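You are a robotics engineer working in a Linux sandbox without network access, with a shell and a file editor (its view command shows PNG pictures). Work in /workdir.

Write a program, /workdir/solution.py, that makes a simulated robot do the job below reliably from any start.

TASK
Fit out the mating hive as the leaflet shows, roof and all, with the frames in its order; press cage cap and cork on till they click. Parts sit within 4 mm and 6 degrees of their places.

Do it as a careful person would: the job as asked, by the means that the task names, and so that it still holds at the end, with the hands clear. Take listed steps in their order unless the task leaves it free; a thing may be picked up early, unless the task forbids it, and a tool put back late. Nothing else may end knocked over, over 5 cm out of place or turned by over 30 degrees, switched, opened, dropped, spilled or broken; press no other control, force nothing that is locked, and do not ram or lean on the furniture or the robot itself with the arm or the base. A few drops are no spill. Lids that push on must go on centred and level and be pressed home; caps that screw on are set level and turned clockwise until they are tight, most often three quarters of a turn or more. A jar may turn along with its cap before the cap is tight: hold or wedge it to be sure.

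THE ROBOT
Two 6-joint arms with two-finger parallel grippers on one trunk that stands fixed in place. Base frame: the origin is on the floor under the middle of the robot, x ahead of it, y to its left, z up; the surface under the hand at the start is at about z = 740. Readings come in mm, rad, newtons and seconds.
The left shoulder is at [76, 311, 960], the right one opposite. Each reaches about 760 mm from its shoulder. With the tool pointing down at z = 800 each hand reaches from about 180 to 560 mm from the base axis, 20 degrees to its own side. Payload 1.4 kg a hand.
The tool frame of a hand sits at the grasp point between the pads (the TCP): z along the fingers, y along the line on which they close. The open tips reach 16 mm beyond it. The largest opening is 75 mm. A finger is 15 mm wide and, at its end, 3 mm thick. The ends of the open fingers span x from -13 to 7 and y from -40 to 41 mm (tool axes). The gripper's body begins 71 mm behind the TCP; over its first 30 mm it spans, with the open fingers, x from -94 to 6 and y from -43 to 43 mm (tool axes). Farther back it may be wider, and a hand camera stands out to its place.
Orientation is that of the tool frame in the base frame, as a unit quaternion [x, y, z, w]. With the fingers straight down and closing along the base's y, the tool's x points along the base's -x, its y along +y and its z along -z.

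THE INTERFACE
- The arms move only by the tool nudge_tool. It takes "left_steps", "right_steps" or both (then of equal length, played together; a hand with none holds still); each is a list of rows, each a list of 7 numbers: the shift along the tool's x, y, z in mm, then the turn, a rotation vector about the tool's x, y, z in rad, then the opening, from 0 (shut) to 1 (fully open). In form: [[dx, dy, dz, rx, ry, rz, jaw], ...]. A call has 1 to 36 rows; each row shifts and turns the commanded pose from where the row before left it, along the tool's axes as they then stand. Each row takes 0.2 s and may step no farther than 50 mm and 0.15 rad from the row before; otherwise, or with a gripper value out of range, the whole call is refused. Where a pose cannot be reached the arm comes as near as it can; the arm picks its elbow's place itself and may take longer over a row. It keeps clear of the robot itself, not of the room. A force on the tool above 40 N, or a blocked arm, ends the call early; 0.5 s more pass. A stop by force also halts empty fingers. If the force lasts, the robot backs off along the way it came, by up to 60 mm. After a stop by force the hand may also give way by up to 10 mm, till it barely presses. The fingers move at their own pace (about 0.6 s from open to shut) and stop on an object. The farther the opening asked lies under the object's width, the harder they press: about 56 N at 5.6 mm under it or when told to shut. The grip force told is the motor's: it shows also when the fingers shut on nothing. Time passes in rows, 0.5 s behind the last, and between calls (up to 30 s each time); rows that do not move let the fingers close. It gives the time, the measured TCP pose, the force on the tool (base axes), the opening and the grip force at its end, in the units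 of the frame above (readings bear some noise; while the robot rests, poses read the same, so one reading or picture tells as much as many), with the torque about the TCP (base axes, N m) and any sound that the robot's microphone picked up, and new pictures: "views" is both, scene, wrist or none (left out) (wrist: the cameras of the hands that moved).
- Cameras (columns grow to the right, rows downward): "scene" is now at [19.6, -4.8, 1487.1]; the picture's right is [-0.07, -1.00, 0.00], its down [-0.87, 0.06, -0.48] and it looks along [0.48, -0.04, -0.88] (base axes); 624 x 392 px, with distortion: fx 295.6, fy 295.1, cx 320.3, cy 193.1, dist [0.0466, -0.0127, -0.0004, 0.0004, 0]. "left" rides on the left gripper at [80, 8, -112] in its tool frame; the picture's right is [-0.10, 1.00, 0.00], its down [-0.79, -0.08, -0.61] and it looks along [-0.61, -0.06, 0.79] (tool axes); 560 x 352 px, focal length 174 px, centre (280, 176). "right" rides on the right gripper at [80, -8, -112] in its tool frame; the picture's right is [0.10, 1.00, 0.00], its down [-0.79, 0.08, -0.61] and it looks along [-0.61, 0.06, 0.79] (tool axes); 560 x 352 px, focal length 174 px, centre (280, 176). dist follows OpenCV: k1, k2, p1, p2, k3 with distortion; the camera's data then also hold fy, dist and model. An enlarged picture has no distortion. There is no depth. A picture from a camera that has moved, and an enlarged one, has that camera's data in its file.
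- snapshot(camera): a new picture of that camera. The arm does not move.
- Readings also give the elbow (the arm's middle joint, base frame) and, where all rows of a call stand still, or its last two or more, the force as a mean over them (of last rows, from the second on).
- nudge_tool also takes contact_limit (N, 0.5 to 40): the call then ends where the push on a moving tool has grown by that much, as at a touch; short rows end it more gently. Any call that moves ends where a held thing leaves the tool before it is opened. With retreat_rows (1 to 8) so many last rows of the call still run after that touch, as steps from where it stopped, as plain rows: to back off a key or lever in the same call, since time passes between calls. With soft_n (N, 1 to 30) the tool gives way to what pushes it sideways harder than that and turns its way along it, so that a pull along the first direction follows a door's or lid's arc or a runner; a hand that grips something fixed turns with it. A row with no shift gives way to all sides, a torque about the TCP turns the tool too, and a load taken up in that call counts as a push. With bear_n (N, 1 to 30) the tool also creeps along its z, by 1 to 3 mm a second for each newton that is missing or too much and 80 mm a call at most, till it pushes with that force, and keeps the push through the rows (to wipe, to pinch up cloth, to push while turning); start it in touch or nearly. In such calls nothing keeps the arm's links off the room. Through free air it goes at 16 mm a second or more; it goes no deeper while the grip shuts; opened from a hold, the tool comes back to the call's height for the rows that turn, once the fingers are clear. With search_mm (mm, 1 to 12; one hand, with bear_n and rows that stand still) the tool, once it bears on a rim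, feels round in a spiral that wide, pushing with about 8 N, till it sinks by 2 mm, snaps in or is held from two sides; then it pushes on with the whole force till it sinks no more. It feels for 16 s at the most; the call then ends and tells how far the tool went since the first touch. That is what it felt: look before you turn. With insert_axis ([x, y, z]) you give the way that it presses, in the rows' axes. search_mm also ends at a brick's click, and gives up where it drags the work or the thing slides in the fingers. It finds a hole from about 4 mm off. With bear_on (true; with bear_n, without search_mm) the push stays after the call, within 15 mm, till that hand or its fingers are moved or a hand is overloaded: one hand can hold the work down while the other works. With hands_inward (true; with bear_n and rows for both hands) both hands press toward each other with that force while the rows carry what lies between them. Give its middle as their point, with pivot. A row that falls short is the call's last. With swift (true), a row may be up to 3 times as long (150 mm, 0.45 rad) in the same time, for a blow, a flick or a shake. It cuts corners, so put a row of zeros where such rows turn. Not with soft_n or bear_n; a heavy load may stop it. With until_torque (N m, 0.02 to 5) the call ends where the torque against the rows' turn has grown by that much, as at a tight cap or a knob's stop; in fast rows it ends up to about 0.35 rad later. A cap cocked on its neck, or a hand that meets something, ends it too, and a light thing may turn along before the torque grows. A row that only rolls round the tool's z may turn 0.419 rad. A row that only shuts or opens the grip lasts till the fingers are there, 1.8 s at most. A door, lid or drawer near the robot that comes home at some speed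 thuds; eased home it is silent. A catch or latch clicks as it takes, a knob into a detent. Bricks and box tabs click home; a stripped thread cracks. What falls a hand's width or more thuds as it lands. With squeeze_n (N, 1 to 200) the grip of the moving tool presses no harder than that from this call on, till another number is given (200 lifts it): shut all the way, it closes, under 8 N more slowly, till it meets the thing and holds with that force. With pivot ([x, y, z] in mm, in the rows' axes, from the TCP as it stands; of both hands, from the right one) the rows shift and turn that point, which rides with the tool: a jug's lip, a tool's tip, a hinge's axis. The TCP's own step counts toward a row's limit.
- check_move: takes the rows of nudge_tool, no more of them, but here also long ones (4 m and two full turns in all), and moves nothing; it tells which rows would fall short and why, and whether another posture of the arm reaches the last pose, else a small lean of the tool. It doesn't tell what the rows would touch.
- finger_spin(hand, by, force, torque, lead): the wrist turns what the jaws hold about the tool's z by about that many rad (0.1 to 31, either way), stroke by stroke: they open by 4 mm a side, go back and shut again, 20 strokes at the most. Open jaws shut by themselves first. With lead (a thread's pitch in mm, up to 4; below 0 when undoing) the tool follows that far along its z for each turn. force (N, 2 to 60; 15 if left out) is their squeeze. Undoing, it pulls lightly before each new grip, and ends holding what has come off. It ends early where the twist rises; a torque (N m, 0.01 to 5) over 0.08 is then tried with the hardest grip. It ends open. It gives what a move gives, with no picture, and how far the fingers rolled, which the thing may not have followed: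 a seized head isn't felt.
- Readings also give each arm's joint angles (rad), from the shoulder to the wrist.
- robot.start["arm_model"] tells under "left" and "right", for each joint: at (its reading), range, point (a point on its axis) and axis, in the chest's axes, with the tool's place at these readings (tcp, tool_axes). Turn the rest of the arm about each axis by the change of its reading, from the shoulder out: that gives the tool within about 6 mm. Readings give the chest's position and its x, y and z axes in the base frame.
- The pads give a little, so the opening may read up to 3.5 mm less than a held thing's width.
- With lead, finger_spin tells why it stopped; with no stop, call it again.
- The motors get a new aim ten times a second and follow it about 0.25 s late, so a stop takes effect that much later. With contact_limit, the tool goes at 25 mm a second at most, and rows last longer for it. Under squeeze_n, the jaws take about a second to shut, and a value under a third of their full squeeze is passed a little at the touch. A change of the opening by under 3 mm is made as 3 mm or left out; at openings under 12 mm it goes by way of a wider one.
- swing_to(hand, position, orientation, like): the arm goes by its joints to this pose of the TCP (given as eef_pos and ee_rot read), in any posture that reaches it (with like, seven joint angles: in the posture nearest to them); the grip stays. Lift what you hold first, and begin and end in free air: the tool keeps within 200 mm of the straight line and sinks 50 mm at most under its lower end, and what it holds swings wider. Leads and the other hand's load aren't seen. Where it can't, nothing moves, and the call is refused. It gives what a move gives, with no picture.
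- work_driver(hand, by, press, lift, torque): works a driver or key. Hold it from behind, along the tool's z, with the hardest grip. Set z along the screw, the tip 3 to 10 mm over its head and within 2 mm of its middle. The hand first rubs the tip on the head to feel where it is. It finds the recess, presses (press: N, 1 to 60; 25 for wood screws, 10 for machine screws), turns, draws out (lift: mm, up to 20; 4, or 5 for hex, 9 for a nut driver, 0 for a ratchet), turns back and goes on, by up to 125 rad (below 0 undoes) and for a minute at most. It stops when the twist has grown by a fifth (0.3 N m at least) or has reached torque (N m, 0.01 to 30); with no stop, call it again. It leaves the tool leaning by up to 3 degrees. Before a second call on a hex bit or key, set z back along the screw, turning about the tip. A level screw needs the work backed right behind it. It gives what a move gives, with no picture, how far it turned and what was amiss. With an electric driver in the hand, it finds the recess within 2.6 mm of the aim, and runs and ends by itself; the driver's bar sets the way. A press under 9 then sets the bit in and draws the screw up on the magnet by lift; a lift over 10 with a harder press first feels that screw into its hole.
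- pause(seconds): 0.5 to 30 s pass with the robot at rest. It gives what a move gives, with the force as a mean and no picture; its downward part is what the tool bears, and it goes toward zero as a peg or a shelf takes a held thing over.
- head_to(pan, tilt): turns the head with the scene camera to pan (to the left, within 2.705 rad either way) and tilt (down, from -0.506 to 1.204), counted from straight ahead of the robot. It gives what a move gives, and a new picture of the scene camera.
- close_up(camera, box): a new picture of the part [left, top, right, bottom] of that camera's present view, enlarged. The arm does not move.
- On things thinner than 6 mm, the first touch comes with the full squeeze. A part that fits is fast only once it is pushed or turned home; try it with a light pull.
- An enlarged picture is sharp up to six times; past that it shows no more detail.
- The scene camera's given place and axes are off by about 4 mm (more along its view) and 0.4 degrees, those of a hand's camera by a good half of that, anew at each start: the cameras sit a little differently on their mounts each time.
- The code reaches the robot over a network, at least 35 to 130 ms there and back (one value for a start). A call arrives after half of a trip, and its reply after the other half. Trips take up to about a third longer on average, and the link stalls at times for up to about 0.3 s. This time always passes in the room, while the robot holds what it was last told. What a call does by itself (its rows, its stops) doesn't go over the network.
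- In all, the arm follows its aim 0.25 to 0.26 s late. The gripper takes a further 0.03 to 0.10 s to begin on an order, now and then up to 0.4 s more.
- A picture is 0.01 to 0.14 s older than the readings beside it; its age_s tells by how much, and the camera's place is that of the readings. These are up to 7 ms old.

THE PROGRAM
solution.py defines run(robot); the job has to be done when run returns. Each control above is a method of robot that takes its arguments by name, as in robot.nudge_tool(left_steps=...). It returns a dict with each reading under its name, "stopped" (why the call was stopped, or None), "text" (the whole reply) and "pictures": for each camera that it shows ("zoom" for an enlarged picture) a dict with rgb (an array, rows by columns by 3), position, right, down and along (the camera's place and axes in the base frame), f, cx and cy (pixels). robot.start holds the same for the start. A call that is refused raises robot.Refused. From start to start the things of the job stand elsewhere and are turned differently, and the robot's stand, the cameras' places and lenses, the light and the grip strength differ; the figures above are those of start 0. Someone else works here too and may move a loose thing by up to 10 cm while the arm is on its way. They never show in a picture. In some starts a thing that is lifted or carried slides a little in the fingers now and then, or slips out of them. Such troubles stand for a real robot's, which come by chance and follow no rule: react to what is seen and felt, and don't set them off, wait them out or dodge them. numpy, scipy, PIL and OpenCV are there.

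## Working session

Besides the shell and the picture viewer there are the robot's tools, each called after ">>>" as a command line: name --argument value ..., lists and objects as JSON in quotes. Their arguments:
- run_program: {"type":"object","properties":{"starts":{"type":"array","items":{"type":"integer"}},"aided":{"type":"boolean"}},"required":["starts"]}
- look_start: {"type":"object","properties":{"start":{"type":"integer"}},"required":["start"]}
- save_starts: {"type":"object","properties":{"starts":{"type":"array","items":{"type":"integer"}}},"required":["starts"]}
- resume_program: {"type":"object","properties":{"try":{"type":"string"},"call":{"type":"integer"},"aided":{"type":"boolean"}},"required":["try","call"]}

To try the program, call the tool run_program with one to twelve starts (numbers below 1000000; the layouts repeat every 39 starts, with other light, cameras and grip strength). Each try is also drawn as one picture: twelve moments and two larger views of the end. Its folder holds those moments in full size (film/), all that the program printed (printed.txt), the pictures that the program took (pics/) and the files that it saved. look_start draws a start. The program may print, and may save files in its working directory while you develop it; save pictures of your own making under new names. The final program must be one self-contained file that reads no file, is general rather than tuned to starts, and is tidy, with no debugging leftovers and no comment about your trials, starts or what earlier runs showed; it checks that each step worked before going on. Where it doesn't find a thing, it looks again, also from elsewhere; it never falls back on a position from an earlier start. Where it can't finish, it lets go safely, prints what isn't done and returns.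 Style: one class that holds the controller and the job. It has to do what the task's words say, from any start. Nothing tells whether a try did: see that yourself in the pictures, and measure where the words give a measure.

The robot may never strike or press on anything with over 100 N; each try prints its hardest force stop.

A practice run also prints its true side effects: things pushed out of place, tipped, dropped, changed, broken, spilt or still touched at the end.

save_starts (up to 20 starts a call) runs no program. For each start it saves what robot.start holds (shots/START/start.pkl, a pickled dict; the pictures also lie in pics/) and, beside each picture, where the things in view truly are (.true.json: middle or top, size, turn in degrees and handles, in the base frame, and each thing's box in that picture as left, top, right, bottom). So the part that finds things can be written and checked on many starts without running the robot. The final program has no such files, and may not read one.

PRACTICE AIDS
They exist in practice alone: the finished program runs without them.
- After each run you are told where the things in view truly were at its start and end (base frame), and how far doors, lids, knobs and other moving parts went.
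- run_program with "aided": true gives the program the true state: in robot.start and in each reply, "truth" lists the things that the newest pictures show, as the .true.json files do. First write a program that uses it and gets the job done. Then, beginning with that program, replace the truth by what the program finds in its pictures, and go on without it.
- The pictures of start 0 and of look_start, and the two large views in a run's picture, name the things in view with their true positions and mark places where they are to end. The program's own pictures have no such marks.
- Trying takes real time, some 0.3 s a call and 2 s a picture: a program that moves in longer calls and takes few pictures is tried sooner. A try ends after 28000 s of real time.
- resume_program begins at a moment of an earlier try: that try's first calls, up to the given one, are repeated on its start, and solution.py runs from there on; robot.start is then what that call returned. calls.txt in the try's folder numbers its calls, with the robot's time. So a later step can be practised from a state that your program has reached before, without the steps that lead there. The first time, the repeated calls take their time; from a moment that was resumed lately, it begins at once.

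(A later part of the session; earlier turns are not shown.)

```bash
cd /workdir; cat src/62_slide.py src/35_steps.py
```

```text
# ---------------------------------------------------------------- sliding things over the table

RUBS = {"box": 6.0, "rack": 3.5, "roof": 2.5}  # the force (N) that it takes
BEARING = 6.0  # the force (N) with which the fingers bear on a thing to draw it along
PUSHER = np.concatenate([np.linspace(tip, root, 12) for tip, root in (  # balls that stand for the shut fingers
    ((3, 0, 13, 3), (-1, 0, -21, 9)), ((-3, 0, 13, 3), (-20, 0, -21, 12)), ((-9, 0, 7, 4), (-39, 0, -21, 9)))])
STRIDE, STRIDES_A_STAGE, STAGES = 2.5, 8, 6
FINGER_ERRORS = pose([(0, 0, 0), (2, 2, -3), (-2, -2, 1)])
RACK_LEEWAY = 35  # how far the rack may be slid and still be in its place
SHOVABLE = ("guard", "landing board", "roof", "crown board")


def wrench_at(points, forces):
    return np.concatenate(np.broadcast_arrays(forces, np.cross(points, forces)), -1)


def drag_loads(kind, poses, points):
    """The wrench (base axes) that a hand must give at each of some points to slide a thing through poses."""
    feet = carry(poses, SHAPES[kind].hull)
    rubs = RUBS[kind] * unit(np.gradient(feet, axis=0)) * [1, 1, 0]
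    twisting = np.cross(feet - points[:, None], rubs).mean(1) * Z
    return wrench_at(points, rubs.mean(1)) + np.c_[0 * twisting, twisting]


def choose_stroke(kind, route, obstacles):
    """The hold that takes a thing farthest along a route; None if there is none."""
    grasps = grasps_of(kind)
    for count in np.unique(np.ceil(len(route) * np.array([0.1, 0.2, 0.3, 0.4, 0.5, 0.65, 0.8, 1])).astype(int).clip(2))[::-1]:
        way = route[:count]
        hold = best_hold(grasps, way, obstacles, rough_costs(grasps, [way[::-1]])[0])
        if hold:
            return hold
    return None


def touch(form, at, tools):
    """Where the shut fingers come nearest to a thing: the gap, the point, and the direction in which they would press."""
    each, balls = np.arange(len(tools)), carry(tools, PUSHER[:, :3])
    local = np.float32((balls - at[..., None, :3, 3]) @ at[..., :3, :3])[:, :, None]
    toward = local.clip(*np.float32([form.middles - form.halves, form.middles + form.halves])) - local
    toward = toward.reshape(len(tools), len(PUSHER) * len(form.pieces), 3)
    apart = np.sqrt(np.einsum("nkj,nkj->nk", toward, toward)) - np.repeat(PUSHER[:, 3], len(form.pieces))
    nearest = apart.argmin(1)
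    toward = (at[..., :3, :3] @ toward[each, nearest, :, None])[..., 0]
    return apart[each, nearest], balls[each, nearest // len(form.pieces)] + toward, unit(toward)


def shoved(thing, tools, directions):
    """The poses of a thing at each stage of level strokes against its side; NaN once the fingers ride over or under it."""
    form, at, poses = thing.shape, np.tile(thing.at, (len(tools), 1, 1)), []
    gyration, tools = 0.55 * np.linalg.norm(form.half[:2] if thing.at[2, 2] > 0.9 else form.half), tools.copy()
    for _ in range(STAGES * STRIDES_A_STAGE):
        tools[:, :3, 3] += STRIDE * directions
        some = np.flatnonzero(np.isfinite(at[:, 0, 3]))
        gap, point, normal = touch(form, at[some], tools[some])
        some, gap, point, normal = (column[gap < 0] for column in (some, gap, point, normal))
        middle = carry(at[some], form.middle)
        lever = np.cross(Z, point - middle) / gyration
        sticking = directions[some] - lever * ((lever * directions[some]).sum(1) / (1 + (lever ** 2).sum(1)))[:, None]
        facing, wanted = (np.arctan2(v[:, 1], v[:, 0]) for v in (normal, sticking))
        angle = facing + wrap(wanted - facing).clip(-0.4, 0.4)
        force = np.c_[np.cos(angle), np.sin(angle), 0 * angle]
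        twist = 0.7 * (lever * force).sum(1)
        amount = -gap / ((force + lever * twist[:, None]) * normal).sum(1).clip(0.2)
        at[some] = pose(middle + amount[:, None] * force, np.outer(amount * twist / gyration, Z)) @ pose(-middle) @ at[some]
        at[some[(normal[:, 2] < -0.55) | (normal[:, 2] > 0.25)]] = np.nan
        poses.append(at.copy())
    return np.array(poses[STRIDES_A_STAGE - 1::STRIDES_A_STAGE])


def lowered(thing, tools):
    """Tool poses moved down till the shut fingers meet a thing."""
    for _ in range(8):
        tools = pose(np.outer(touch(thing.shape, thing.at, tools)[0].clip(max=20), -Z)) @ tools
    return tools


def drawn(thing, tools, directions):
    """The poses of a thing at each stage of strokes that bear on it; NaN where the fingers would slip or tip it."""
    gap, point, normal = touch(thing.shape, thing.at, lowered(thing, pose(5 * Z) @ tools))
    corners = corners_of(thing)
    feet = corners[corners[:, 2] < TABLE + 4, None, :2] + list(product((-6, 6), repeat=2))
    footing = ConvexHull(feet.reshape(-1, 2)).equations
    force = 0.6 * directions - Z
    holds = (gap < 1) & ((unit(force) * normal).sum(1) > 0.85) & (normal[:, 2] < -0.6)
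    for foot in (point, point + (point[:, 2:] - TABLE) * force):
        holds &= (foot[:, :2] @ footing[:, :2].T + footing[:, 2]).max(1) < 0
    lengths = STRIDE * STRIDES_A_STAGE * np.arange(1, STAGES + 1)
    return pose(np.multiply.outer(lengths, np.where(holds[:, None], directions, np.nan))) @ thing.at


def random_strokes(thing, bearing, dice):
    """Level strokes of the shut fingers on a thing or against it: tool poses, shifts, kinds, what each does, and its cost."""
    corners, count = corners_of(thing), 20000
    tips = dice.uniform(corners.min(0) + [-20, -20, 4], corners.max(0) + [20, 20, 8], (count, 3))
    azimuths, tilts, rolls = dice.uniform((0, 0, -1.8), (2 * np.pi, 1, 1.8), (count, 3)).T
    tools = pose(tips, np.outer(azimuths, Z)) @ spin(Y, np.pi - 75 * DEG * tilts ** 0.6) @ spin(Z, rolls) @ pose(-14.5 * Z)
    tools = tools[np.abs(gaps(carry_balls(tools, PUSHER), [thing]).min(1) - 9) < 3]
    tools = lowered(thing, tools) if bearing else tools
    balls = carry_balls(pose(6 * Z * bearing) @ tools[:, None] @ BACKING, hand_balls("left", 0))
    clear = np.minimum(gaps(balls, [thing], 6.0).min((1, 2)) - 1, over_table(balls[:, 0]) - 6 * bearing)
    tools = np.repeat(tools[clear > 2][:4000 // len(thing.shape.pieces)], 2, axis=0)
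    turns = dice.uniform(-1, 1, len(tools)) * (np.pi if bearing else 1.3)
    directions = unit((spin(Z, turns)[:, :3, :3] @ touch(thing.shape, thing.at, tools)[2][..., None])[..., 0] * [1, 1, 0])
    directions = carry(spin(Z, turns), X) if bearing else directions
    outcomes = np.array([(drawn if bearing else shoved)(thing, tools @ error, directions) for error in FINGER_ERRORS])
    stages, some = np.nonzero(np.abs(np.diff(outcomes[0], axis=0, prepend=[0 * tools + thing.at])).max((-1, -2)) > 0.05)
    ends, lengths = outcomes[:, stages, some], STRIDE * STRIDES_A_STAGE * (stages + 1)
    spreads = np.linalg.norm(np.ptp(carry(ends, thing.shape.hull), axis=0), axis=-1).max(-1)
    columns = (tools[some], lengths[:, None] * directions[some], np.full(len(some), bearing), ends[0] @ inverse(thing.at),
               3 + 3 * bearing + lengths / 60 + spreads / 6)
    return [column[spreads < 40] for column in columns]


@cache
def strokes_of(kind, up):
    """Strokes for a thing that rests with one of its directions pointing up."""
    thing, dice = body(kind, resting(kind, unit(np.array(up)))), np.random.default_rng(0)
    thing.shape = shape([part for part in thing.shape.pieces if part.paint != PAINT["black"]])
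    batches = [random_strokes(thing, bearing, dice) for bearing in [True] * 6 + [False] * 12 * (kind in SHOVABLE)]
    columns = [np.concatenate(column) for column in zip(*batches)]
    tools, shifts, bearing, changes, costs = (column[np.argsort(columns[-1])] for column in columns)
    return Record(kind=kind, rest=thing.at, tools=tools, shifts=shifts, bearing=bearing, changes=changes, costs=costs, alike=1)


def strokes_from(strokes, place, hand):
    """The numbers of the strokes that a hand reaches on a thing at a place, and what each costs there."""
    wrists = strokes.tools[:, :3, 3] - strokes.tools[:, :3, :3] @ WRIST_TO_TCP
    some = np.flatnonzero(np.linalg.norm(wrists - carry(inverse(place), shoulder(hand)), axis=1) < 605)
    some = some[::len(some) // 25000 + 1]
    some = some[solve(hand, place @ strokes.tools[some])[1] > 0.04]
    rooms = np.min([solve(hand, place @ pose(k * strokes.shifts[some]) @ strokes.tools[some])[1] for k in (0, 1)], axis=0)
    return some[rooms > 0.04], (strokes.costs[some] + 10 * (0.25 - rooms).clip(0))[rooms > 0.04]


def clear_stroke(strokes, place, hand, numbers, obstacles):
    """The first of some strokes on a thing at a place that keeps clear of all else; None if none does."""
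    shares = np.linspace(0, 1, 6)
    ways = place @ pose(shares[:, None] * strokes.shifts[numbers, None]) @ strokes.tools[numbers, None]
    tools = np.concatenate([ways, ways[:, :1] @ BACKING[2:], ways[:, -1:] @ BACKING[2:]], 1)
    postures, rooms = solve(hand, tools)
    balls = np.concatenate([carry_balls(tools, hand_balls(hand, 0)), arm_balls(hand, postures)[..., 4:, :]], -2)
    margins = np.min([gaps(balls, obstacles, 8.0).min(-1), off_robot(balls) - 10, over_table(balls[..., 2 * len(FINGER):, :]),
                      150 * rooms], (0, 2))
    for number, way in zip(numbers[margins > 5], ways[margins > 5]):
        poses = place @ between(pose(), strokes.changes[number], shares) @ strokes.rest
        apart = gaps(carry_balls(poses, filling(strokes.kind)), obstacles, 3.0).min(1)
        if apart.min() > apart[0] - 2:
            return Record(hand=hand, bearing=strokes.bearing[number], way=way, poses=poses, options=strokes,
                          tool=strokes.tools[number], place=place @ strokes.changes[number])
    return None


def choose_shoves(thing, priors, obstacles, ground):
    """Chains of strokes that each bring a thing to another place, the most promising first.

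    priors tells what each grasp would cost each hand from then on.
    """
    strokes, grasps = strokes_of(thing.kind, tuple(thing.at[2, :3].round(2))), grasps_of(thing.kind)
    useful = [np.flatnonzero(row)[::row.sum() // 110 + 1] for row in np.isfinite(priors)]

    def cells_of(places):
        return np.round(places[..., :2, 3] / 25) @ [1e4, 100] + np.round(heading(places) / (24 * DEG)) % 15

    def hopes(places):
        lacks = [50 * (0.25 - solve(hand, places[:, None] @ strokes.rest @ grasps.tools[some])[1]).clip(0) + row[some]
                 for hand, some, row in zip(HANDS, useful, priors)]
        return np.concatenate(lacks, 1).min(1) + ((off_table(places[:, None, :3, 3], ground) + 110).clip(0) / 15) ** 2

    place = pose(middle_of(thing) * [1, 1, 0], heading(thing.at @ inverse(strokes.rest)) * Z)
    queue, seen, chain, spent, trials = [], {cells_of(place)}, [], 0, 0
    while True:
        for hand in HANDS:
            numbers, costs = strokes_from(strokes, place, hand)
            numbers, costs = numbers[costs.argsort()], np.sort(costs)
            places = place @ strokes.changes[numbers]
            cells, firsts, which = np.unique(cells_of(places), return_index=True, return_inverse=True)
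            for k, hope in enumerate(hopes(places[firsts])):
                some = np.flatnonzero(which == k)
                some, cost = some[::len(some) // 25 + 1], spent + costs[some].mean()
                heappush(queue, (cost + hope, cells[k], id(chain), hand, cost, chain, place, numbers[some]))
        stroke = None
        while not stroke:
            if not queue or trials > 1500:
                return
            _, cell, _, hand, spent, chain, place, numbers = heappop(queue)
            if cell not in seen:
                stroke, trials = clear_stroke(strokes, place, hand, numbers, obstacles), trials + 1
        seen.add(cell)
        chain, place, trials = [*chain, stroke], stroke.place, trials + 12
        yield chain


def lanes_of(thing, actions):
    """Bodies that stand for the room which some strokes on a thing and some moves of it take up."""
    lanes = []
    for action in actions:
        if hasattr(action, "poses"):
            lanes += [body(thing.kind, at) for at in action.poses[1::2]] + [body("hand", at) for at in action.way[::-5]]
        else:
            lanes += [body("hand", way[k] @ action.tool) for way in (action.leave, action.join) for k in (0, -1)]
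    return lanes


# ---------------------------------------------------------------- where the box should stand

CLEARING = {"roof": 40, "crown board": 25, "guard": 12, "landing board": 8, "cage": 7, "feeder": 6, "float": 5, "cap": 4, "cork": 4}
HANDOVERS = {"roof": np.inf, "crown board": np.inf, "guard": 60}  # the cost of passing a thing to the other hand


def turned_about(thing):
    """Ways of a thing as it lies, were it turned all round at a handy place."""
    level = pose(middle_of(thing) * [-1, -1, 0]) @ thing.at
    return pose((400, 300, 0), np.outer(np.arange(12) * 30 * DEG, Z))[:, None] @ np.array([level, level])


def needs_of(things):
    """For each part still to be fitted or apt to work loose: its way in the box's axes, the grasps that suit it, and what it costs to get them."""
    needs, fitted = [], {"box": body("box", pose())}
    for part in STEPS:
        thing, way, grasps = things.get(part.name), fitted[part.base].at @ part.way, grasps_of(part.kind)
        if thing and (not thing.base or part in STEPS[:2]):
            farther = np.linalg.norm([middle_of(thing) - shoulder(hand) for hand in HANDS], axis=1)
            handover = np.where(farther > farther.min() + 40, HANDOVERS.get(part.kind, 14), 0)
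            pickable = np.isfinite(rough_costs(grasps, turned_about(body(part.kind, rests_of(part.kind)[0])))).any((0, 1))
            costs = np.minimum(rough_costs(grasps, [pose(upward(0, 30)) @ thing.at])[0],
                               np.where(pickable, handover[:, None] + 8 + grasps.costs, np.inf))
            costs = np.repeat(costs.reshape(2, -1, grasps.alike).min(2), grasps.alike, axis=1)
            some = np.flatnonzero(np.isfinite(costs).any(0))
            margins = gaps(carry_balls(way[0] @ grasps.tools[some], hand_balls("left", grasps.widths[some] + 9)),
                           fitted.values()).min(1)
            costs[:, some] += crowding(margins)
            some = np.random.default_rng(0).permutation(some[margins > 1])[:200]
            needs.append(Record(way=way, priors=costs[:, some], fitted=list(fitted.values()), grasps=Record(
                tools=grasps.tools[some], widths=grasps.widths[some], costs=grasps.costs[some])))
        fitted[part.name] = body(part.kind, fitted[part.base].at @ part.seat)
    return needs


def floor_gaps(kind, poses, thing):
    """How far a thing stands from the floor that another one would cover in some poses."""
    middle, half = SHAPES[kind].middle[:2], SHAPES[kind].half[:2]
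    balls = carry_balls(thing.at, filling(thing.kind))
    balls = balls[balls[:, 2] < TABLE + 150]
    outside = np.abs(carry(inverse(poses), balls[:, :3])[..., :2] - middle) - half
    return (np.linalg.norm(outside.clip(0), axis=-1) + outside.max(-1).clip(max=0) - balls[:, 3]).min(-1, initial=np.inf)


def smoothed(route):
    """A route with its corners rounded off."""
    fine = np.concatenate([route[:1]] + [between(a, b, np.array([0.5, 1])) for a, b in zip(route, route[1:])])
    return np.array([fine[0], *[between(a, b, 0.5) for a, b in zip(fine, fine[2:])], fine[-1]])


def choose_stand(things, ground, staying, kept_clear=()):
    """A route for the box to where its parts can be fitted best, and the things in its way; some things can't give way."""
    box = things["box"]
    others = [thing for thing in things.values() if thing is not box and not thing.base]
    sweepers = [box] + [thing for thing in things.values() if thing.kind == "landing board" and thing.base]
    offsets = np.stack(np.meshgrid(np.arange(-9, 5), np.arange(-6, 7), np.arange(30), indexing="ij"), -1)
    numbers = np.arange(offsets[..., 0].size).reshape(offsets.shape[:3])
    offsets, start = offsets.reshape(-1, 3), numbers[9, 6, 0]
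    poses = pose(box.at[:3, 3] + offsets * [20, 20, 0], np.outer(heading(box.at) + 12 * DEG * offsets[:, 2], Z))
    apart = np.min([[floor_gaps(own.kind, poses @ inverse(box.at) @ own.at, thing) for thing in others] for own in sweepers], axis=0)
    blocked = apart < np.minimum(apart[:, [start]] - 1, 7)
    prices = np.array([1000 if among(thing, staying) else CLEARING.get(thing.kind, 1000) for thing in others])
    feet = carry(poses, box.shape.hull)
    too_near = (off_table(feet, ground) > -10) | (feet[..., 0].min(1) < 225)
    links = []
    for shift in product((-1, 0, 1), repeat=3):
        ends = np.roll(numbers, shift, (0, 1, 2)).ravel()
        lengths = 0.01 + 0.3 * np.linalg.norm(shift) + prices @ (blocked[:, ends] & ~blocked) + 1000 * too_near[ends]
        links.append(np.c_[lengths, numbers.ravel(), ends][np.abs(offsets[ends] - offsets)[:, :2].max(1) < 2])
    lengths, *pairs = np.concatenate(links).T
    totals, before = dijkstra(csr_matrix((lengths, np.array(pairs, int))), indices=start, return_predecessors=True)
    totals += 4 * (totals > 0) + 500 * np.any([floor_gaps("box", poses, lane) < 5 for lane in kept_clear], axis=0)
    if not all(things[part.name].base for part in STEPS[:2]):
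        totals += prices.clip(max=60) @ np.array([floor_gaps("apron", poses, thing) < 0 for thing in others])
    nodes, needs = np.flatnonzero((totals < totals.min() + 100) & (offsets.sum(1) % 2 == 0)), needs_of(things)
    hopeless = 15 if kept_clear else 150

    def rough(need, nodes):
        return (rough_costs(need.grasps, poses[nodes, None] @ need.way) + need.priors).min((1, 2), initial=np.inf).clip(max=hopeless)

    for need in needs:
        totals[nodes] += rough(need, nodes)
        nodes = nodes[totals[nodes] < totals[nodes].min() + 40]
    lasting, best, least = [thing for thing in others if CLEARING.get(thing.kind, 1000) > 20], start, np.inf
    for node in sorted(nodes, key=totals.__getitem__)[:80]:
        for need in needs:
            if totals[node] < least and need.way[0, 2, 3] < 60 and need.way[0, 1, 3] < -60:
                hive = [body(thing.kind, poses[node] @ thing.at) for thing in need.fitted]
                hold = best_hold(need.grasps, poses[node] @ need.way, lasting + hive, need.priors)
                totals[node] += min(hold.cost if hold else np.inf, hopeless) - rough(need, [node])[0]
        if totals[node] < least:
            best, least = node, totals[node]
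    route = [best]
    while route[0] != start:
        route.insert(0, before[route[0]])
    return Record(route=poses[route], blockers=[thing for thing, hit in zip(others, blocked[:, route].any(1)) if hit])


# ---------------------------------------------------------------- the leaflet's steps

def step(name, base, place, way, gates, push=4, kind=None, sag=0, lag=5.5, play=4.5, guide=None):
    """A part and its seat on a base.

    way lists offsets from the seat, from where the part is let go outward. At a gate, given by its number
    on the way, a point of the part is about to enter something: the base, or first a guide. An offset may also
    hold a turn (degrees) about that point. push (N) brings the part home. A part that stays behind its aim by
    more than lag has caught on something. It may seem to sit beside its seat by play, which is small for
    the parts that nothing holds in place.
    """
    rows, point = np.array([np.r_[row, np.zeros(6 - len(row))] for row in way]), gates[min(gates)]
    mouth = rows[min(gates), :3]
    return Record(name=name, kind=kind or name, base=base, seat=pose(place, sag * DEG * X), gates=gates, push=push,
                  way=pose(place + rows[:, :3] + point, rows[:, 3:] * DEG) @ pose(-point), lag=lag, play=play,
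                  guide=guide, outward=np.sign(mouth) * (np.abs(mouth) == np.abs(mouth).max()), depth=np.abs(mouth).max())


def upward(*heights):
    return np.outer(heights, Z)


def frame_step(name, x, **options):
    return step(name, "box", (x, 0, 37), upward(0, 18, 103, 116), {1: 84 * Z, 2: 0 * Z}, **options)


CLICKING_PUSH = 25
STEPS = [
    # Their slots are tight, so these two go in by one corner, which finds the slot's walls before they are squared.
    step("landing board", "box", (0, -80.5, 6.4),
         [(0, 0, 0), (0.5, -30, 0.7), (2.5, -37, 1.5, 0, 0, 4), (-2.5, -37.5, 5.5, -12, 0, 4), (-2.5, -37.5, -3, -12, 0, 4),
          (-2.5, -48, -3, -12, 0, 4), (-2.5, -58, 0, -6, 0, 2), (0, -60, 24)], {5: 39.5 * Y + 9 * Z}, 5, sag=1.2, play=2.6),
    # The fingers that pick the guard up leave it leaning in the mouth of its guides; its handle takes it home.
    step("guard", "box", (0, -81, 26),
         [(0, 1.7, 27, 14, 0, 0), (0.5, 1.7, 30.5, 14, 0, 0), (3, 1.7, 35, 14, 9, 0), (-3.5, 1.7, 35.5, 14, 9, 0),
          (-3.5, 1.7, 48, 14, 9, 0), (-5, -10, 55, 14, 6, 0), (-5, -28, 63, 14, 3, 0)], {4: 0 * Z}, 10, lag=7.5),
    frame_step("foundation frame", -80.2),
    frame_step("brood frame", -45.8),
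    frame_step("second brood frame", -9.3, kind="brood frame"),
    frame_step("honey frame", 25.1),
    frame_step("feeder", 75, play=3),
    step("float", "feeder", (0, 0, 3.5), upward(9, 98, 112), {1: 0 * Z}, 0),
    step("crown board", "box", (0, 0, 135), upward(0, 6, 25), {1: 0 * Z}, 0, play=2.4),
    step("cage", "crown board", (*CAGE_SLOT, PLY - 56), upward(8, 63, 96), {1: 0 * Z}),
    step("cork", "crown board", (*CORK_HOLE, PLY - 8), upward(0, 15, 48), {1: 0 * Z}, CLICKING_PUSH, lag=6.3),
    step("cap", "cage", (0, 0, 65), upward(0, 15, 40), {1: 0 * Z}, CLICKING_PUSH, lag=6.3),
    step("roof", "box", (0, 0, 127), upward(0, 15, 45, 60), {1: 0 * Z, 2: 0 * Z}, guide="crown board")]
SEATS = {part.name: part.seat for part in STEPS}
RECHECKS = {"float": STEPS[2:7], "cap": STEPS[8:9], "roof": STEPS[:2]}  # what is looked over again after a step


def off_seat(kind, at, seat):
    """How a part lies off its seat, in the seat's axes: the shift of its middle, and its turn."""
    turns, middle = turn_of(inverse(seat @ likenesses(kind)) @ at), SHAPES[kind].middle
    best = np.linalg.norm(turns, axis=1).argmin()
    return carry(inverse(seat) @ at, middle) - middle, turns[best] * [1, 1, len(turns) < 3]
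```

```bash
cd /workdir; cat src/77_slide.py src/78_job.py src/79_run.py
```

```text
    # ------------------------------------------------------------ sliding

    def drag(self, thing, route):
        """Pinches a thing and slides it along as much of a route as one hold allows."""
        stroke = choose_stroke(thing.kind, route, self.obstacles(thing) + self.riders(thing)[1:])
        if not stroke:
            raise RuntimeError(f"no hand can slide the {thing.name}")
        arm = self.pinch(thing, stroke)
        grip = inverse(tool_of(arm)) @ thing.at
        try:
            self.glide(arm, stroke.join[1:] @ inverse(grip), 8,
                       lambda tools: drag_loads(thing.kind, tools @ grip, carry(tools, 10 * Z)))
        finally:
            at = tool_of(arm) @ grip
            self.shift(thing, pose((*at[:2, 3], TABLE), heading(at) * Z))
        self.let_go(arm, stroke.openings[1])
        self.sight(arm, thing)

    def shove(self, thing, stroke):
        """Moves a thing with a stroke of the shut fingers."""
        arm, self.at_hand = self.arms[stroke.hand], (stroke.options, stroke.tool)
        way, change = inverse(thing.at) @ stroke.way, inverse(stroke.poses[0]) @ stroke.poses[-1]
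        above = pose(8 * Z * stroke.bearing)
        self.travel(arm, above @ stroke.way[0] @ BACKING[-1], 0)
        self.sight(arm, thing)
        way = thing.at @ way
        self.glide(arm, [above @ way[0] @ BACKING[1]], 8)
        self.settle(arm, above @ way[0] @ BACKING[1], 12 * Z, miss_weights(Z, 1, 15), 2, 3)
        self.glide(arm, [above @ way[0], way[0]], 5, no_loads)
        direction = unit((way[-1] - way[0])[:3, 3])
        force = RUBS.get(thing.kind, 0.3) * direction + stroke.bearing * BEARING * (0.6 * direction - Z)
        self.glide(arm, way[1:], 6, lambda tools: wrench_at(carry(tools, 12 * Z), force))
        start, thing.at = thing.at, thing.at @ change
        self.relax(arm)
        self.glide(arm, above @ pose(-5 * direction * (not stroke.bearing)) @ tool_of(arm) @ BACKING[[0, 1, 3]])
        result = self.look(arm, with_head=True, unsure=thing, guesses=between(start, thing.at, [0.75, 0.5, 0]))
        if support(result, thing) < WELL_BORNE + 0.15:
            self.refind(thing, result.views, 70)
        if mismatch(thing.kind, thing.at, start) < mismatch(thing.kind, thing.at, start @ change):
            shun(*self.at_hand)

    # ------------------------------------------------------------ the job

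    def stops_for(self, thing, kept_clear=(), rests=1):
        """Ways to set a thing down, in its first few rests, that leave the floor before the entrance free."""
        due = self.due()[0]
        apron = [body("apron", self.things["box"].at)] * (due in STEPS[:2] and (due.name != thing.name or bool(kept_clear)))
        return [way for rest in rests_of(thing.kind)[:rests]
                for way in free_stops(thing.kind, rest, self.obstacles(thing), [*apron, *kept_clear], self.ground)
                if mismatch(thing.kind, way[0], thing.at) > 25]

    def open_ways(self, thing, ways, ignored):
        loose = [other for other in self.obstacles(thing, *ignored) if other.kind in CLEARING and not other.base]
        return [way for way in ways if gaps(carry_balls(way, filling(thing.kind)), loose).min() > 0]

    def plan(self, thing, goals, ignored=()):
        """The moves that take a thing to one of some ways, were some other things gone; None if there are none."""
        obstacles, upright = self.obstacles(thing, *ignored), thing.at[2, :3] @ rests_of(thing.kind)[0][2, :3] > 0.9
        return choose_moves(grasps_of(thing.kind), lifting_way(thing.kind, thing.at, obstacles), self.open_ways(thing, goals, ignored),
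                            partial(self.stops_for, thing, rests=1 if upright else 4), obstacles, self.ground)

    def plan_shoves(self, thing, goals, ignored=()):
        """Strokes that bring a thing to where a hand can take it, and then the moves to its goals; None if there are none."""
        grasps, obstacles = grasps_of(thing.kind), self.obstacles(thing, *ignored)
        goals = [way for way in self.open_ways(thing, goals, ignored) if len(goals) > 1 or best_hold(grasps, way, obstacles)]
        if not goals or corners_of(thing)[:, 2].min() > TABLE + 3:
            return None
        priors = np.tile(np.where(np.isfinite(rough_costs(grasps, turned_about(thing))).any((0, 1)), DETOUR, np.inf), (2, 1))
        if len(goals) == 1:
            balls = carry_balls(goals[0][0] @ grasps.tools, hand_balls("left", grasps.widths + 9))
            suited = np.isfinite(rough_costs(grasps, goals)[0]) & (gaps(balls, obstacles).min(1) > 1)
            priors -= DETOUR * np.repeat(suited.reshape(2, -1, grasps.alike).any(2), grasps.alike, axis=1)
        chains = ((chain, body(thing.kind, chain[-1].poses[-1], thing.name))
                  for chain in choose_shoves(thing, priors + grasps.costs, obstacles, self.ground))
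        for _, (chain, shoved_thing) in zip(range(8), (pair for pair in chains if lifting_cost(pair[1], obstacles) < np.inf)):
            moves = self.plan(shoved_thing, goals, ignored)
            if moves:
                return chain + moves
        return None

    def move_to_stop(self, thing, move):
        self.set_down(self.take(thing, move), move.join, move.openings[1])

    def clear_away(self, thing, kept_clear, staying):
        """Takes a loose thing a step toward a place where it is out of the way; tells whether it could."""
        if thing.kind == "box":
            stand = choose_stand(self.things, self.ground, staying, kept_clear)
            return len(stand.route) > 1 and self.move_box(stand, staying)
        stops = self.stops_for(thing, kept_clear) or self.stops_for(thing, kept_clear[-2:])
        moves = self.plan(thing, stops)
        if self.unblock(thing, stops, moves, staying):
            return True
        if moves:
            self.move_to_stop(thing, moves[0])
        return bool(moves)

    def unblock(self, thing, goals, moves, staying):
        """Clears away what keeps the hand off a thing, or shoves that, if the moves to its goals are poor or none; tells whether it did."""
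        limit = price(moves) - DETOUR - 3
        if limit < 4:
            return False
        ends = np.array([[*middle_of(thing), 0], *[[*way[-1, :3, 3], 0] for way in goals if len(goals) == 1]])
        near = [other for other in self.obstacles(thing, *staying) if not other.base and gaps(ends, [other], 240.0).min() < 240]
        loose = sorted((other for other in near if other.kind in CLEARING), key=lambda other: -CLEARING[other.kind])
        boxes = [other for other in near if other.kind == "box"]

        def better_moves(*arguments):
            others = self.plan(*arguments)
            return others if price(others) < limit else None

        planners = [better_moves] if moves else [self.plan, self.plan_shoves]
        for ignored, planner in list(product([[], *filter(None, (loose, boxes and boxes + loose))], planners))[1:]:
            found = planner(thing, goals, ignored)
            if not found:
                continue
            aside = [other for other in ignored if gaps(carry_balls(other.at, filling(other.kind)), lanes_of(thing, found)).min() > 5]
            for spared in [aside, *([other] for other in ignored)]:
                fewer = [other for other in ignored if not among(other, spared)]
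                without = 0 < len(fewer) < len(ignored) and planner(thing, goals, fewer)
                ignored, found = (fewer, without) if without else (ignored, found)
            if not ignored:
                self.shove(thing, found[0])
                return True
            if len(staying) < 3 and any(self.clear_away(other, lanes_of(thing, found), [*staying, thing]) for other in ignored[::-1]):
                return True
        return False

    def slide_rack(self, thing):
        """Slides the rack, just once and a little, away from a thing that it may shut in; tells whether it did."""
        rack = self.things.get("rack")
        if not rack or self.rack_slid:
            return False
        places = {other.name: carry(inverse(rack.at), middle_of(other)) for other in self.obstacles(rack)}
        hanging = [self.things[name] for name, place in places.items() if (np.abs(place[:2]) < (125, 55)).all()]
        route = rack.at @ pose(np.outer(np.linspace(0, -np.sign(places[thing.name][1]) * RACK_LEEWAY, 6), Y))
        margins = gaps(carry_balls(route, filling("rack")), self.obstacles(rack, *hanging), 0.0).min(1)
        route = route[np.minimum.accumulate(margins > margins[0] - 3)]
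        if len(route) < 4 or among(thing, hanging) or np.linalg.norm(places[thing.name]) > 400:
            return False
        for other in hanging:
            other.base = "rack"
        try:
            self.drag(rack, route)
        finally:
            self.rack_slid = mismatch("rack", rack.at, route[0]) > 10
            for other in hanging:
                other.base = None
        return True

    def shut_in(self, stand):
        """The loose parts that a hand could hardly take when they are due, were the box at the end of its route."""
        fixed, hive = [thing for thing in self.obstacles() if thing.name not in PARTS], [body("box", stand.route[-1])]
        for part in STEPS:
            thing = self.things[part.name]
            if not thing.base and part.kind in CLEARING and self.fetched.count(part.name) < 5:
                if lifting_cost(thing, fixed + hive) > min(lifting_cost(thing, fixed) + 9, 99 if CLEARING[part.kind] < 20 else np.inf):
                    yield thing
            if part.name == "crown board":
                hive.append(body("roof", stand.route[-1] @ SEATS["roof"]))

    def move_box(self, stand, staying, fetched=()):
        """Clears one thing out of the box's way, or else slides the box along its route; tells whether it could."""
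        kept_clear = [body("box", at) for at in stand.route] + [body("apron", stand.route[-1])]
        for thing in [*stand.blockers, *fetched]:
            self.fetched.append(thing.name)
            berth = [body("berth", stand.route[-1])] * among(thing, fetched)
            if self.clear_away(thing, berth + kept_clear, staying and [*staying, self.things["box"]]):
                return True
        if len(stand.route) > 1 and not stand.blockers:
            self.drag(self.things["box"], smoothed(stand.route))
            self.look_over(STEPS[:2])
            return True
        return False

    def place_box(self):
        """Turns and slides the box toward where the arms can work on it; tells whether it already stands there."""
        stuck = []
        while len(stuck) < 4:
            stand = choose_stand(self.things, self.ground, stuck)
            if self.move_box(stand, [], [] if stuck else list(self.shut_in(stand))):
                return False
            if not stand.blockers:
                break
            stuck += stand.blockers
        return True

    def fetch_shut_in(self):
        """Fetches one of the parts that the closed hive would shut in; tells whether none is left."""
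        stand = Record(route=self.things["box"].at[None], blockers=[])
        return not self.move_box(stand, [], list(self.shut_in(stand)))

    def fit_part(self, part):
        """Takes a part a step toward its seat; tells whether it is there."""
        thing, base = self.things[part.name], self.things[part.base]
        seat, gate = base.at @ part.seat, min(part.gates)
        shift, turn = off_seat(part.kind, thing.at, seat)
        engaged = (np.linalg.norm(turn) < 22 * DEG and np.linalg.norm(np.cross(shift, part.outward)) < 13
                   and np.linalg.norm(shift) < part.depth + 8)
        if engaged:
            way, gates = np.array([part.seat, *part.way[1:gate + 1]]), {gate: part.gates[gate]}
            moves = choose_moves(grasps_of(part.kind), thing.at[None], [base.at @ way], list, self.obstacles(thing), self.ground)
        else:
            way, gates = part.way, part.gates
            moves = self.plan(thing, [base.at @ way])
        if not (engaged and moves) and self.unblock(thing, [base.at @ way], moves, [self.things["box"]]):
            return False
        if not moves or len(moves) > 1:
            if moves:
                self.move_to_stop(thing, moves[0])
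            elif not self.slide_rack(thing) and (self.things["crown board"].base or self.place_box()):
                self.forget(thing)
                raise RuntimeError(f"no hand can bring the {part.name} to its place")
            return False
        way = inverse(base.at) @ moves[0].join
        arm = self.take(thing, moves[0])
        if not engaged:
            if is_small(thing) and self.stereo(arm, base.at @ way[max(gates)] @ inverse(arm.grip)) < 1.3 * FAIR_STEREO:
                self.show(arm, base.at @ way[-1] @ inverse(arm.grip), base)
            self.travel(arm, base.at @ way[-1] @ inverse(arm.grip))
            self.sight(arm, base, with_head=True)
            self.glide(arm, base.at @ way[:max(gates):-1] @ inverse(arm.grip))
        self.insert(arm, part, way, gates, engaged and shift @ part.outward > 2.5)
        self.let_go(arm, moves[0].openings[1])
        if part.push == CLICKING_PUSH:
            self.click_home(arm, part)
        return self.inspect(part, arm)

    def sits_right(self, part):
        """Tells whether a part is on its seat, as far as it is known, and if so notes that it is fitted."""
        thing, seat = self.things[part.name], self.things[part.base].at @ part.seat
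        shift, turn = off_seat(part.kind, thing.at, seat)
        shift -= min(shift @ part.outward, 0) * part.outward
        level = np.abs(carry(thing.at, thing.shape.hull)[:, 2] - carry(seat, thing.shape.hull)[:, 2]).max() < 4.5
        placed = np.linalg.norm(shift[:2]) < part.play and abs(turn[2]) * thing.shape.half[:2].max() < part.play + 0.5
        if part.push == CLICKING_PUSH:
            level, placed, shift = part.name in self.clicked, np.linalg.norm(shift) < 12, 0 * shift
        thing.base = part.base if level and placed else None
        if thing.base:
            self.shift(thing, nearest(part.kind, seat @ pose(shift * [1, 1, 0], turn * Z), thing.at))
        return bool(thing.base)

    def inspect(self, part, arm=None):
        """Looks at a part that has been put, in doubt also from elsewhere; tells whether it sits right."""
        thing, base = self.things[part.name], self.things[part.base]
        thing.base = None
        for again in (False, True):
            seat = nearest(part.kind, base.at @ part.seat, thing.at)
            focus, doubts = np.r_[corners_of(thing), around(seat, 30)], {"unsure": thing, "loose": True, "guesses": [seat]}
            if again:
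                points = carry(seat, thing.shape.edges[:, :2].mean(1))
                arm = self.face(points, np.ones(len(points)), self.arms.values())
                self.look(arm)
            if arm:
                shown = support(self.look(arm, focus, with_head=True, **doubts), thing)
            else:
                shown = support(self.interpret([self.head_view(np.r_[focus, corners_of(base)])], **doubts), thing)
            if (shown > 0.25 or again and part.name in self.clicked) and self.sits_right(part):
                return True
            if arm and shown > (0.2 if again else WELL_BORNE):
                return False
        self.forget(thing)
        raise RuntimeError(f"the {part.name} doesn't show at its place")

    def look_over(self, parts):
        """Inspects fitted parts once more, from the head; those that have shifted are due again."""
        for part in parts:
            if self.things[part.name].base:
                for arm in self.arms.values():
                    self.park(arm)
                self.inspect(part)
        return True

    # ------------------------------------------------------------ getting out of trouble

    def free_hand(self, arm):
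        """Puts back what a hand still holds, or else opens it, and parks it."""
        if arm.parked:
            return
        self.relax(arm)
        if arm.held and arm.opening > max(arm.width - 4, 1.5) and len(arm.origin.leave) > 1:
            way, arm.way_out = arm.way_out, []
            if len(way):
                outer = way[np.linalg.norm((way - way[0])[:, :3, 3], axis=1) > np.linalg.norm((arm.held.at - way[0])[:3, 3])]
                self.glide(arm, np.r_[outer[:-1], way[-1:]] @ inverse(arm.grip), 8, no_loads)
            self.set_down(arm, arm.origin.leave, arm.origin.openings[0])
        else:
            if arm.held and len(arm.origin.leave) > 1:
                self.forget(arm.held)
            self.let_go(arm, max(arm.jaw, arm.opening + 10))
        self.park(arm)

    def persist(self, action):
        """Repeats an action till it tells that its aim is met, recovering from troubles; tells whether it was met."""
        troubles, shaken = 0, False
        for _ in range(24):
            try:
                if shaken:
                    for arm in self.arms.values():
                        self.free_hand(arm)
                    self.survey()
                shaken, self.at_hand = False, None
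                if action():
                    return True
            except RuntimeError as trouble:
                print(f"Trouble: {trouble}.")
                if self.at_hand:
                    shun(*self.at_hand)
                troubles, shaken, self.at_hand = troubles + 1, True, None
                if troubles > 7:
                    break
        return False

    def give_up(self):
        """Leaves both hands empty and clear, as far as that can be done."""
        for arm, _ in product(self.arms.values(), range(3)):
            try:
                self.free_hand(arm)
            except RuntimeError as trouble:
                print(f"Trouble: {trouble}.")

    def due(self):
        return [part for part in STEPS if part.name not in self.things or not self.things[part.name].base]

    def advance(self):
        """Takes the next part a step toward its seat; tells whether it is there."""
        return all((part.name != "crown board" or self.fetch_shut_in()) and self.fit_part(part)
                   and self.look_over(RECHECKS.get(part.name, [])) for part in self.due()[:1])

    def run(self):
        going = self.persist(self.survey) and self.persist(self.place_box)
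        for _ in range(len(STEPS) + 8):
            going = going and self.persist(self.advance)
        self.give_up()
        print("Not fitted: " + ", ".join(part.name for part in self.due()) + "." if self.due() else "The hive is fitted out.")


def run(robot):
    HiveFitter(robot).run()
```

```bash
cd /workdir; cat tools/mock.py; cat /tmp/m_old.txt | grep -n -E "FAIL|^(1|11|16|36) "
```

```text
"planning-only run of the whole job with ideal arms"
from data import *
import traceback
START=pickle.load(open('/workdir/shots/0/start.pkl','rb'))
GROUNDS=pickle.load(open('/workdir/dev/grounds.pkl','rb'))
HEAD=pickle.load(open(sorted(glob.glob('/workdir/runs/027_start7/state*.pkl'),key=len)[-1],'rb'))['head']
def where(): return '<'.join('%s:%d'%(f.name,f.lineno) for f in traceback.extract_stack()[-3:-5:-1])
class Fake: start=START
class Mock(HiveFitter):
    def __init__(s,k,verbose=False):
        W=layouts()[k]
        super().__init__(Fake); s.things=W; s.ground=GROUNDS[k]; s.head=HEAD
        for a in s.arms.values(): a.q=a.aim=solve(a.hand,PARKING[a.hand])[0]; a.parked=True
        s.ev=[]; s.v=verbose; s.rows=0; s.nl=0; s.width=0; s.target=None
    def say(s,t):
        s.ev.append(t)
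        if s.v: print('  ',t,flush=True)
    def survey(s): return True
    def forget(s,t): pass
    def relax(s,arm): pass
    def drive(s,arm,path,speed,loads=None):
        P=paced(arm.hand,np.r_[[arm.q],path],speed); s.rows+=len(P)+4; T=forward(arm.hand,P)
        balls=np.concatenate([carry_balls(T,hand_balls(arm.hand,arm.opening)),arm_balls(arm.hand,P)[:,3:]],1)
        for o in s.obstacles(arm.held,s.target):
            g=gaps(balls,[o]).min()
            if g<-.5: s.say('HIT(%s %.0f %s)'%(o.name,g,where()))
        if over_table(balls).min()<-2: s.say('HIT(table %.0f %s)'%(over_table(balls).min(),where()))
        arm.q=arm.aim=P[-1]; arm.parked=False; arm.opening=arm.jaw if arm.jaw else arm.opening
        s.follow(arm,arm.grip)
    def settle(s,arm,goal,point,weights,within,tries=5):
        q,r=solve(arm.hand,goal)
        if r<0: s.say('UNREACH')
        arm.q=q; s.rows+=10
        if arm.held: arm.held.at=tool_of(arm)@arm.grip
    def set_jaws(s,arm,o): arm.jaw=min(o,75); arm.opening=arm.jaw or s.width-1; s.rows+=5
    def press(s,*a): s.heard='snap'; s.rows+=20
    def look(s,arm,*a,**k): s.nl+=1; return Record(borne={n:(1,100) for n in s.things},views=[])
    def pinch(s,thing,move): s.width=move.width; s.target=thing; return super().pinch(thing,move)
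    def drag(s,thing,route): s.say('drag(%s)'%thing.name[:5]); super().drag(thing,route)
    def shove(s,thing,st): s.say('%s(%s,%s%.0f,%.0f)'%('draw' if st.bearing else 'shove',thing.name[:5],st.hand[0],np.linalg.norm((st.way[-1]-st.way[0])[:3,3]),diff(thing.at,st.poses[-1])[5])); s.target=thing; s.arms[st.hand].opening=0; super().shove(thing,st)
    def move_to_stop(s,thing,m): s.say('stop(%s,%s%.0f)'%(thing.name[:5],m.hand[0],m.cost)); super().move_to_stop(thing,m)
    def insert(s,arm,part,way,gates,engaged):
        s.say('%s:%s%.0f'%(part.name[:3],arm.hand[0],arm.origin.cost)); super().insert(arm,part,way,gates,engaged); s.eng=engaged
    def show(s,arm,near,base):
        super().show(arm,near,base)
        if s.v: print('      show %.2f -> %.2f'%(s.stereo(arm,near),s.stereo(arm,tool_of(arm))))
    def edge_away(s,arm): s.say('EDGE'); return super().edge_away(arm)
    def look_over(s,parts): return True
    def unblock(s,thing,goals,moves,staying):
        t=time.time(); n=len(s.ev); r=super().unblock(thing,goals,moves,staying)
        if moves and r: s.ev.insert(n,'<%s%.0f>'%(thing.name[:3],price(moves)))
        return r
    def feed(s,arm,at,point,lag=0): s.glide(arm,[at@inverse(arm.grip)],5); return 0
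    def inspect(s,part,arm=None):
        th=s.things[part.name]; seat=s.things[part.base].at@part.seat
        if part.name!='guard' or s.eng:
            c=seat@likenesses(part.kind); th.at=c[np.linalg.norm(turn_of(c@inverse(th.at)),axis=1).argmin()]
        return s.sits_right(part)
    def persist(s,action):
        for _ in range(24):
            try:
                if action(): return True
            except RuntimeError as e: s.say('FAIL(%s)'%e); return False
        s.say('FAIL(loop)')
def failed(k):
    m=Mock(k,True)
    for n,(kind,at,base) in pickle.load(open('/tmp/f/%d.pkl'%k,'rb')).items(): m.things[n].at,m.things[n].base=at,base
    return m
def fromrun(run,n,v=True):
    m=Mock(0,v); fs=sorted(glob.glob('/workdir/runs/%s/state*.pkl'%run),key=lambda f:int(f.split('state')[-1][:-4]))
    f=[f for f in fs if int(f.split('state')[-1][:-4])<=n][-1]; S=pickle.load(open(f,'rb'))
    m.things={n:Record(**{**vars(body(k,at,n)),'base':b}) for n,(k,at,b) in S['things'].items()}; m.ground=S['ground']; m.clicked=S['clicked']
    return m
if __name__=='__main__':
    import io,contextlib
    for k in map(int,sys.argv[1:]):
        t=time.time(); m=Mock(k,not os.environ.get('QUIET'))
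        try:
            with contextlib.redirect_stdout(sys.stdout if m.v else io.StringIO()): m.run()
        except Exception: m.say(traceback.format_exc())
        if any('FAIL' in e for e in m.ev):
            from top import top
            os.makedirs('/tmp/f',exist_ok=True); pickle.dump({n:(t.kind,t.at,t.base) for n,t in m.things.items()},open('/tmp/f/%d.pkl'%k,'wb'))
            cv2.imwrite('/tmp/f/%d.png'%k,top(m.things.values(),k=.42,title='%d %s'%(k,m.ev[-1][:60])))
        print(k,'%.0fs sim%.0f looks%d'%(time.time()-t,m.rows*.2,m.nl),' '.join(m.ev),flush=True)
2:1 485s sim309 looks34 stop(float,l4) drag(box) draw(landi,r120,0) drag(box) stop(cap,r9) stop(landi,r10) stop(landi,r5) lan:r9 drag(rack) drag(box) FAIL(no hand can bring the guard to its place)
4:3 238s sim294 looks32 stop(float,l5) stop(cap,r4) drag(box) stop(landi,l11) lan:r3 stop(feede,l1) gua:l5 drag(rack) FAIL(no hand can bring the guard to its place)
12:11 53s sim572 looks61 stop(float,l20) drag(box) stop(landi,r3) lan:r2 gua:l7 gua:r2 fou:l3 bro:l3 sec:l3 hon:l4 fee:l5 flo:l4 cro:r4 drag(rack) FAIL(no hand can bring the cage to its place)
17:16 436s sim317 looks42 stop(float,l5) stop(feede,l3) drag(box) draw(cage,r20,-0) stop(cage,r27) stop(cap,r3) stop(cap,r3) stop(cap,r3) stop(cap,r3) drag(box) drag(rack) drag(box) FAIL(no hand can bring the landing board to its place)
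37:36 180s sim887 looks94 stop(float,r2) stop(cork,r2) drag(box) draw(landi,r60,0) drag(box) draw(landi,l20,0) stop(landi,r12) stop(landi,r5) lan:r21 gua:l10 gua:r7 fou:l7 bro:l7 sec:l7 hon:l7 fee:l8 flo:r3 cro:r4 cag:l16 cor:r3 cap:r6 shove(roof,r80,2) roo:r10
```

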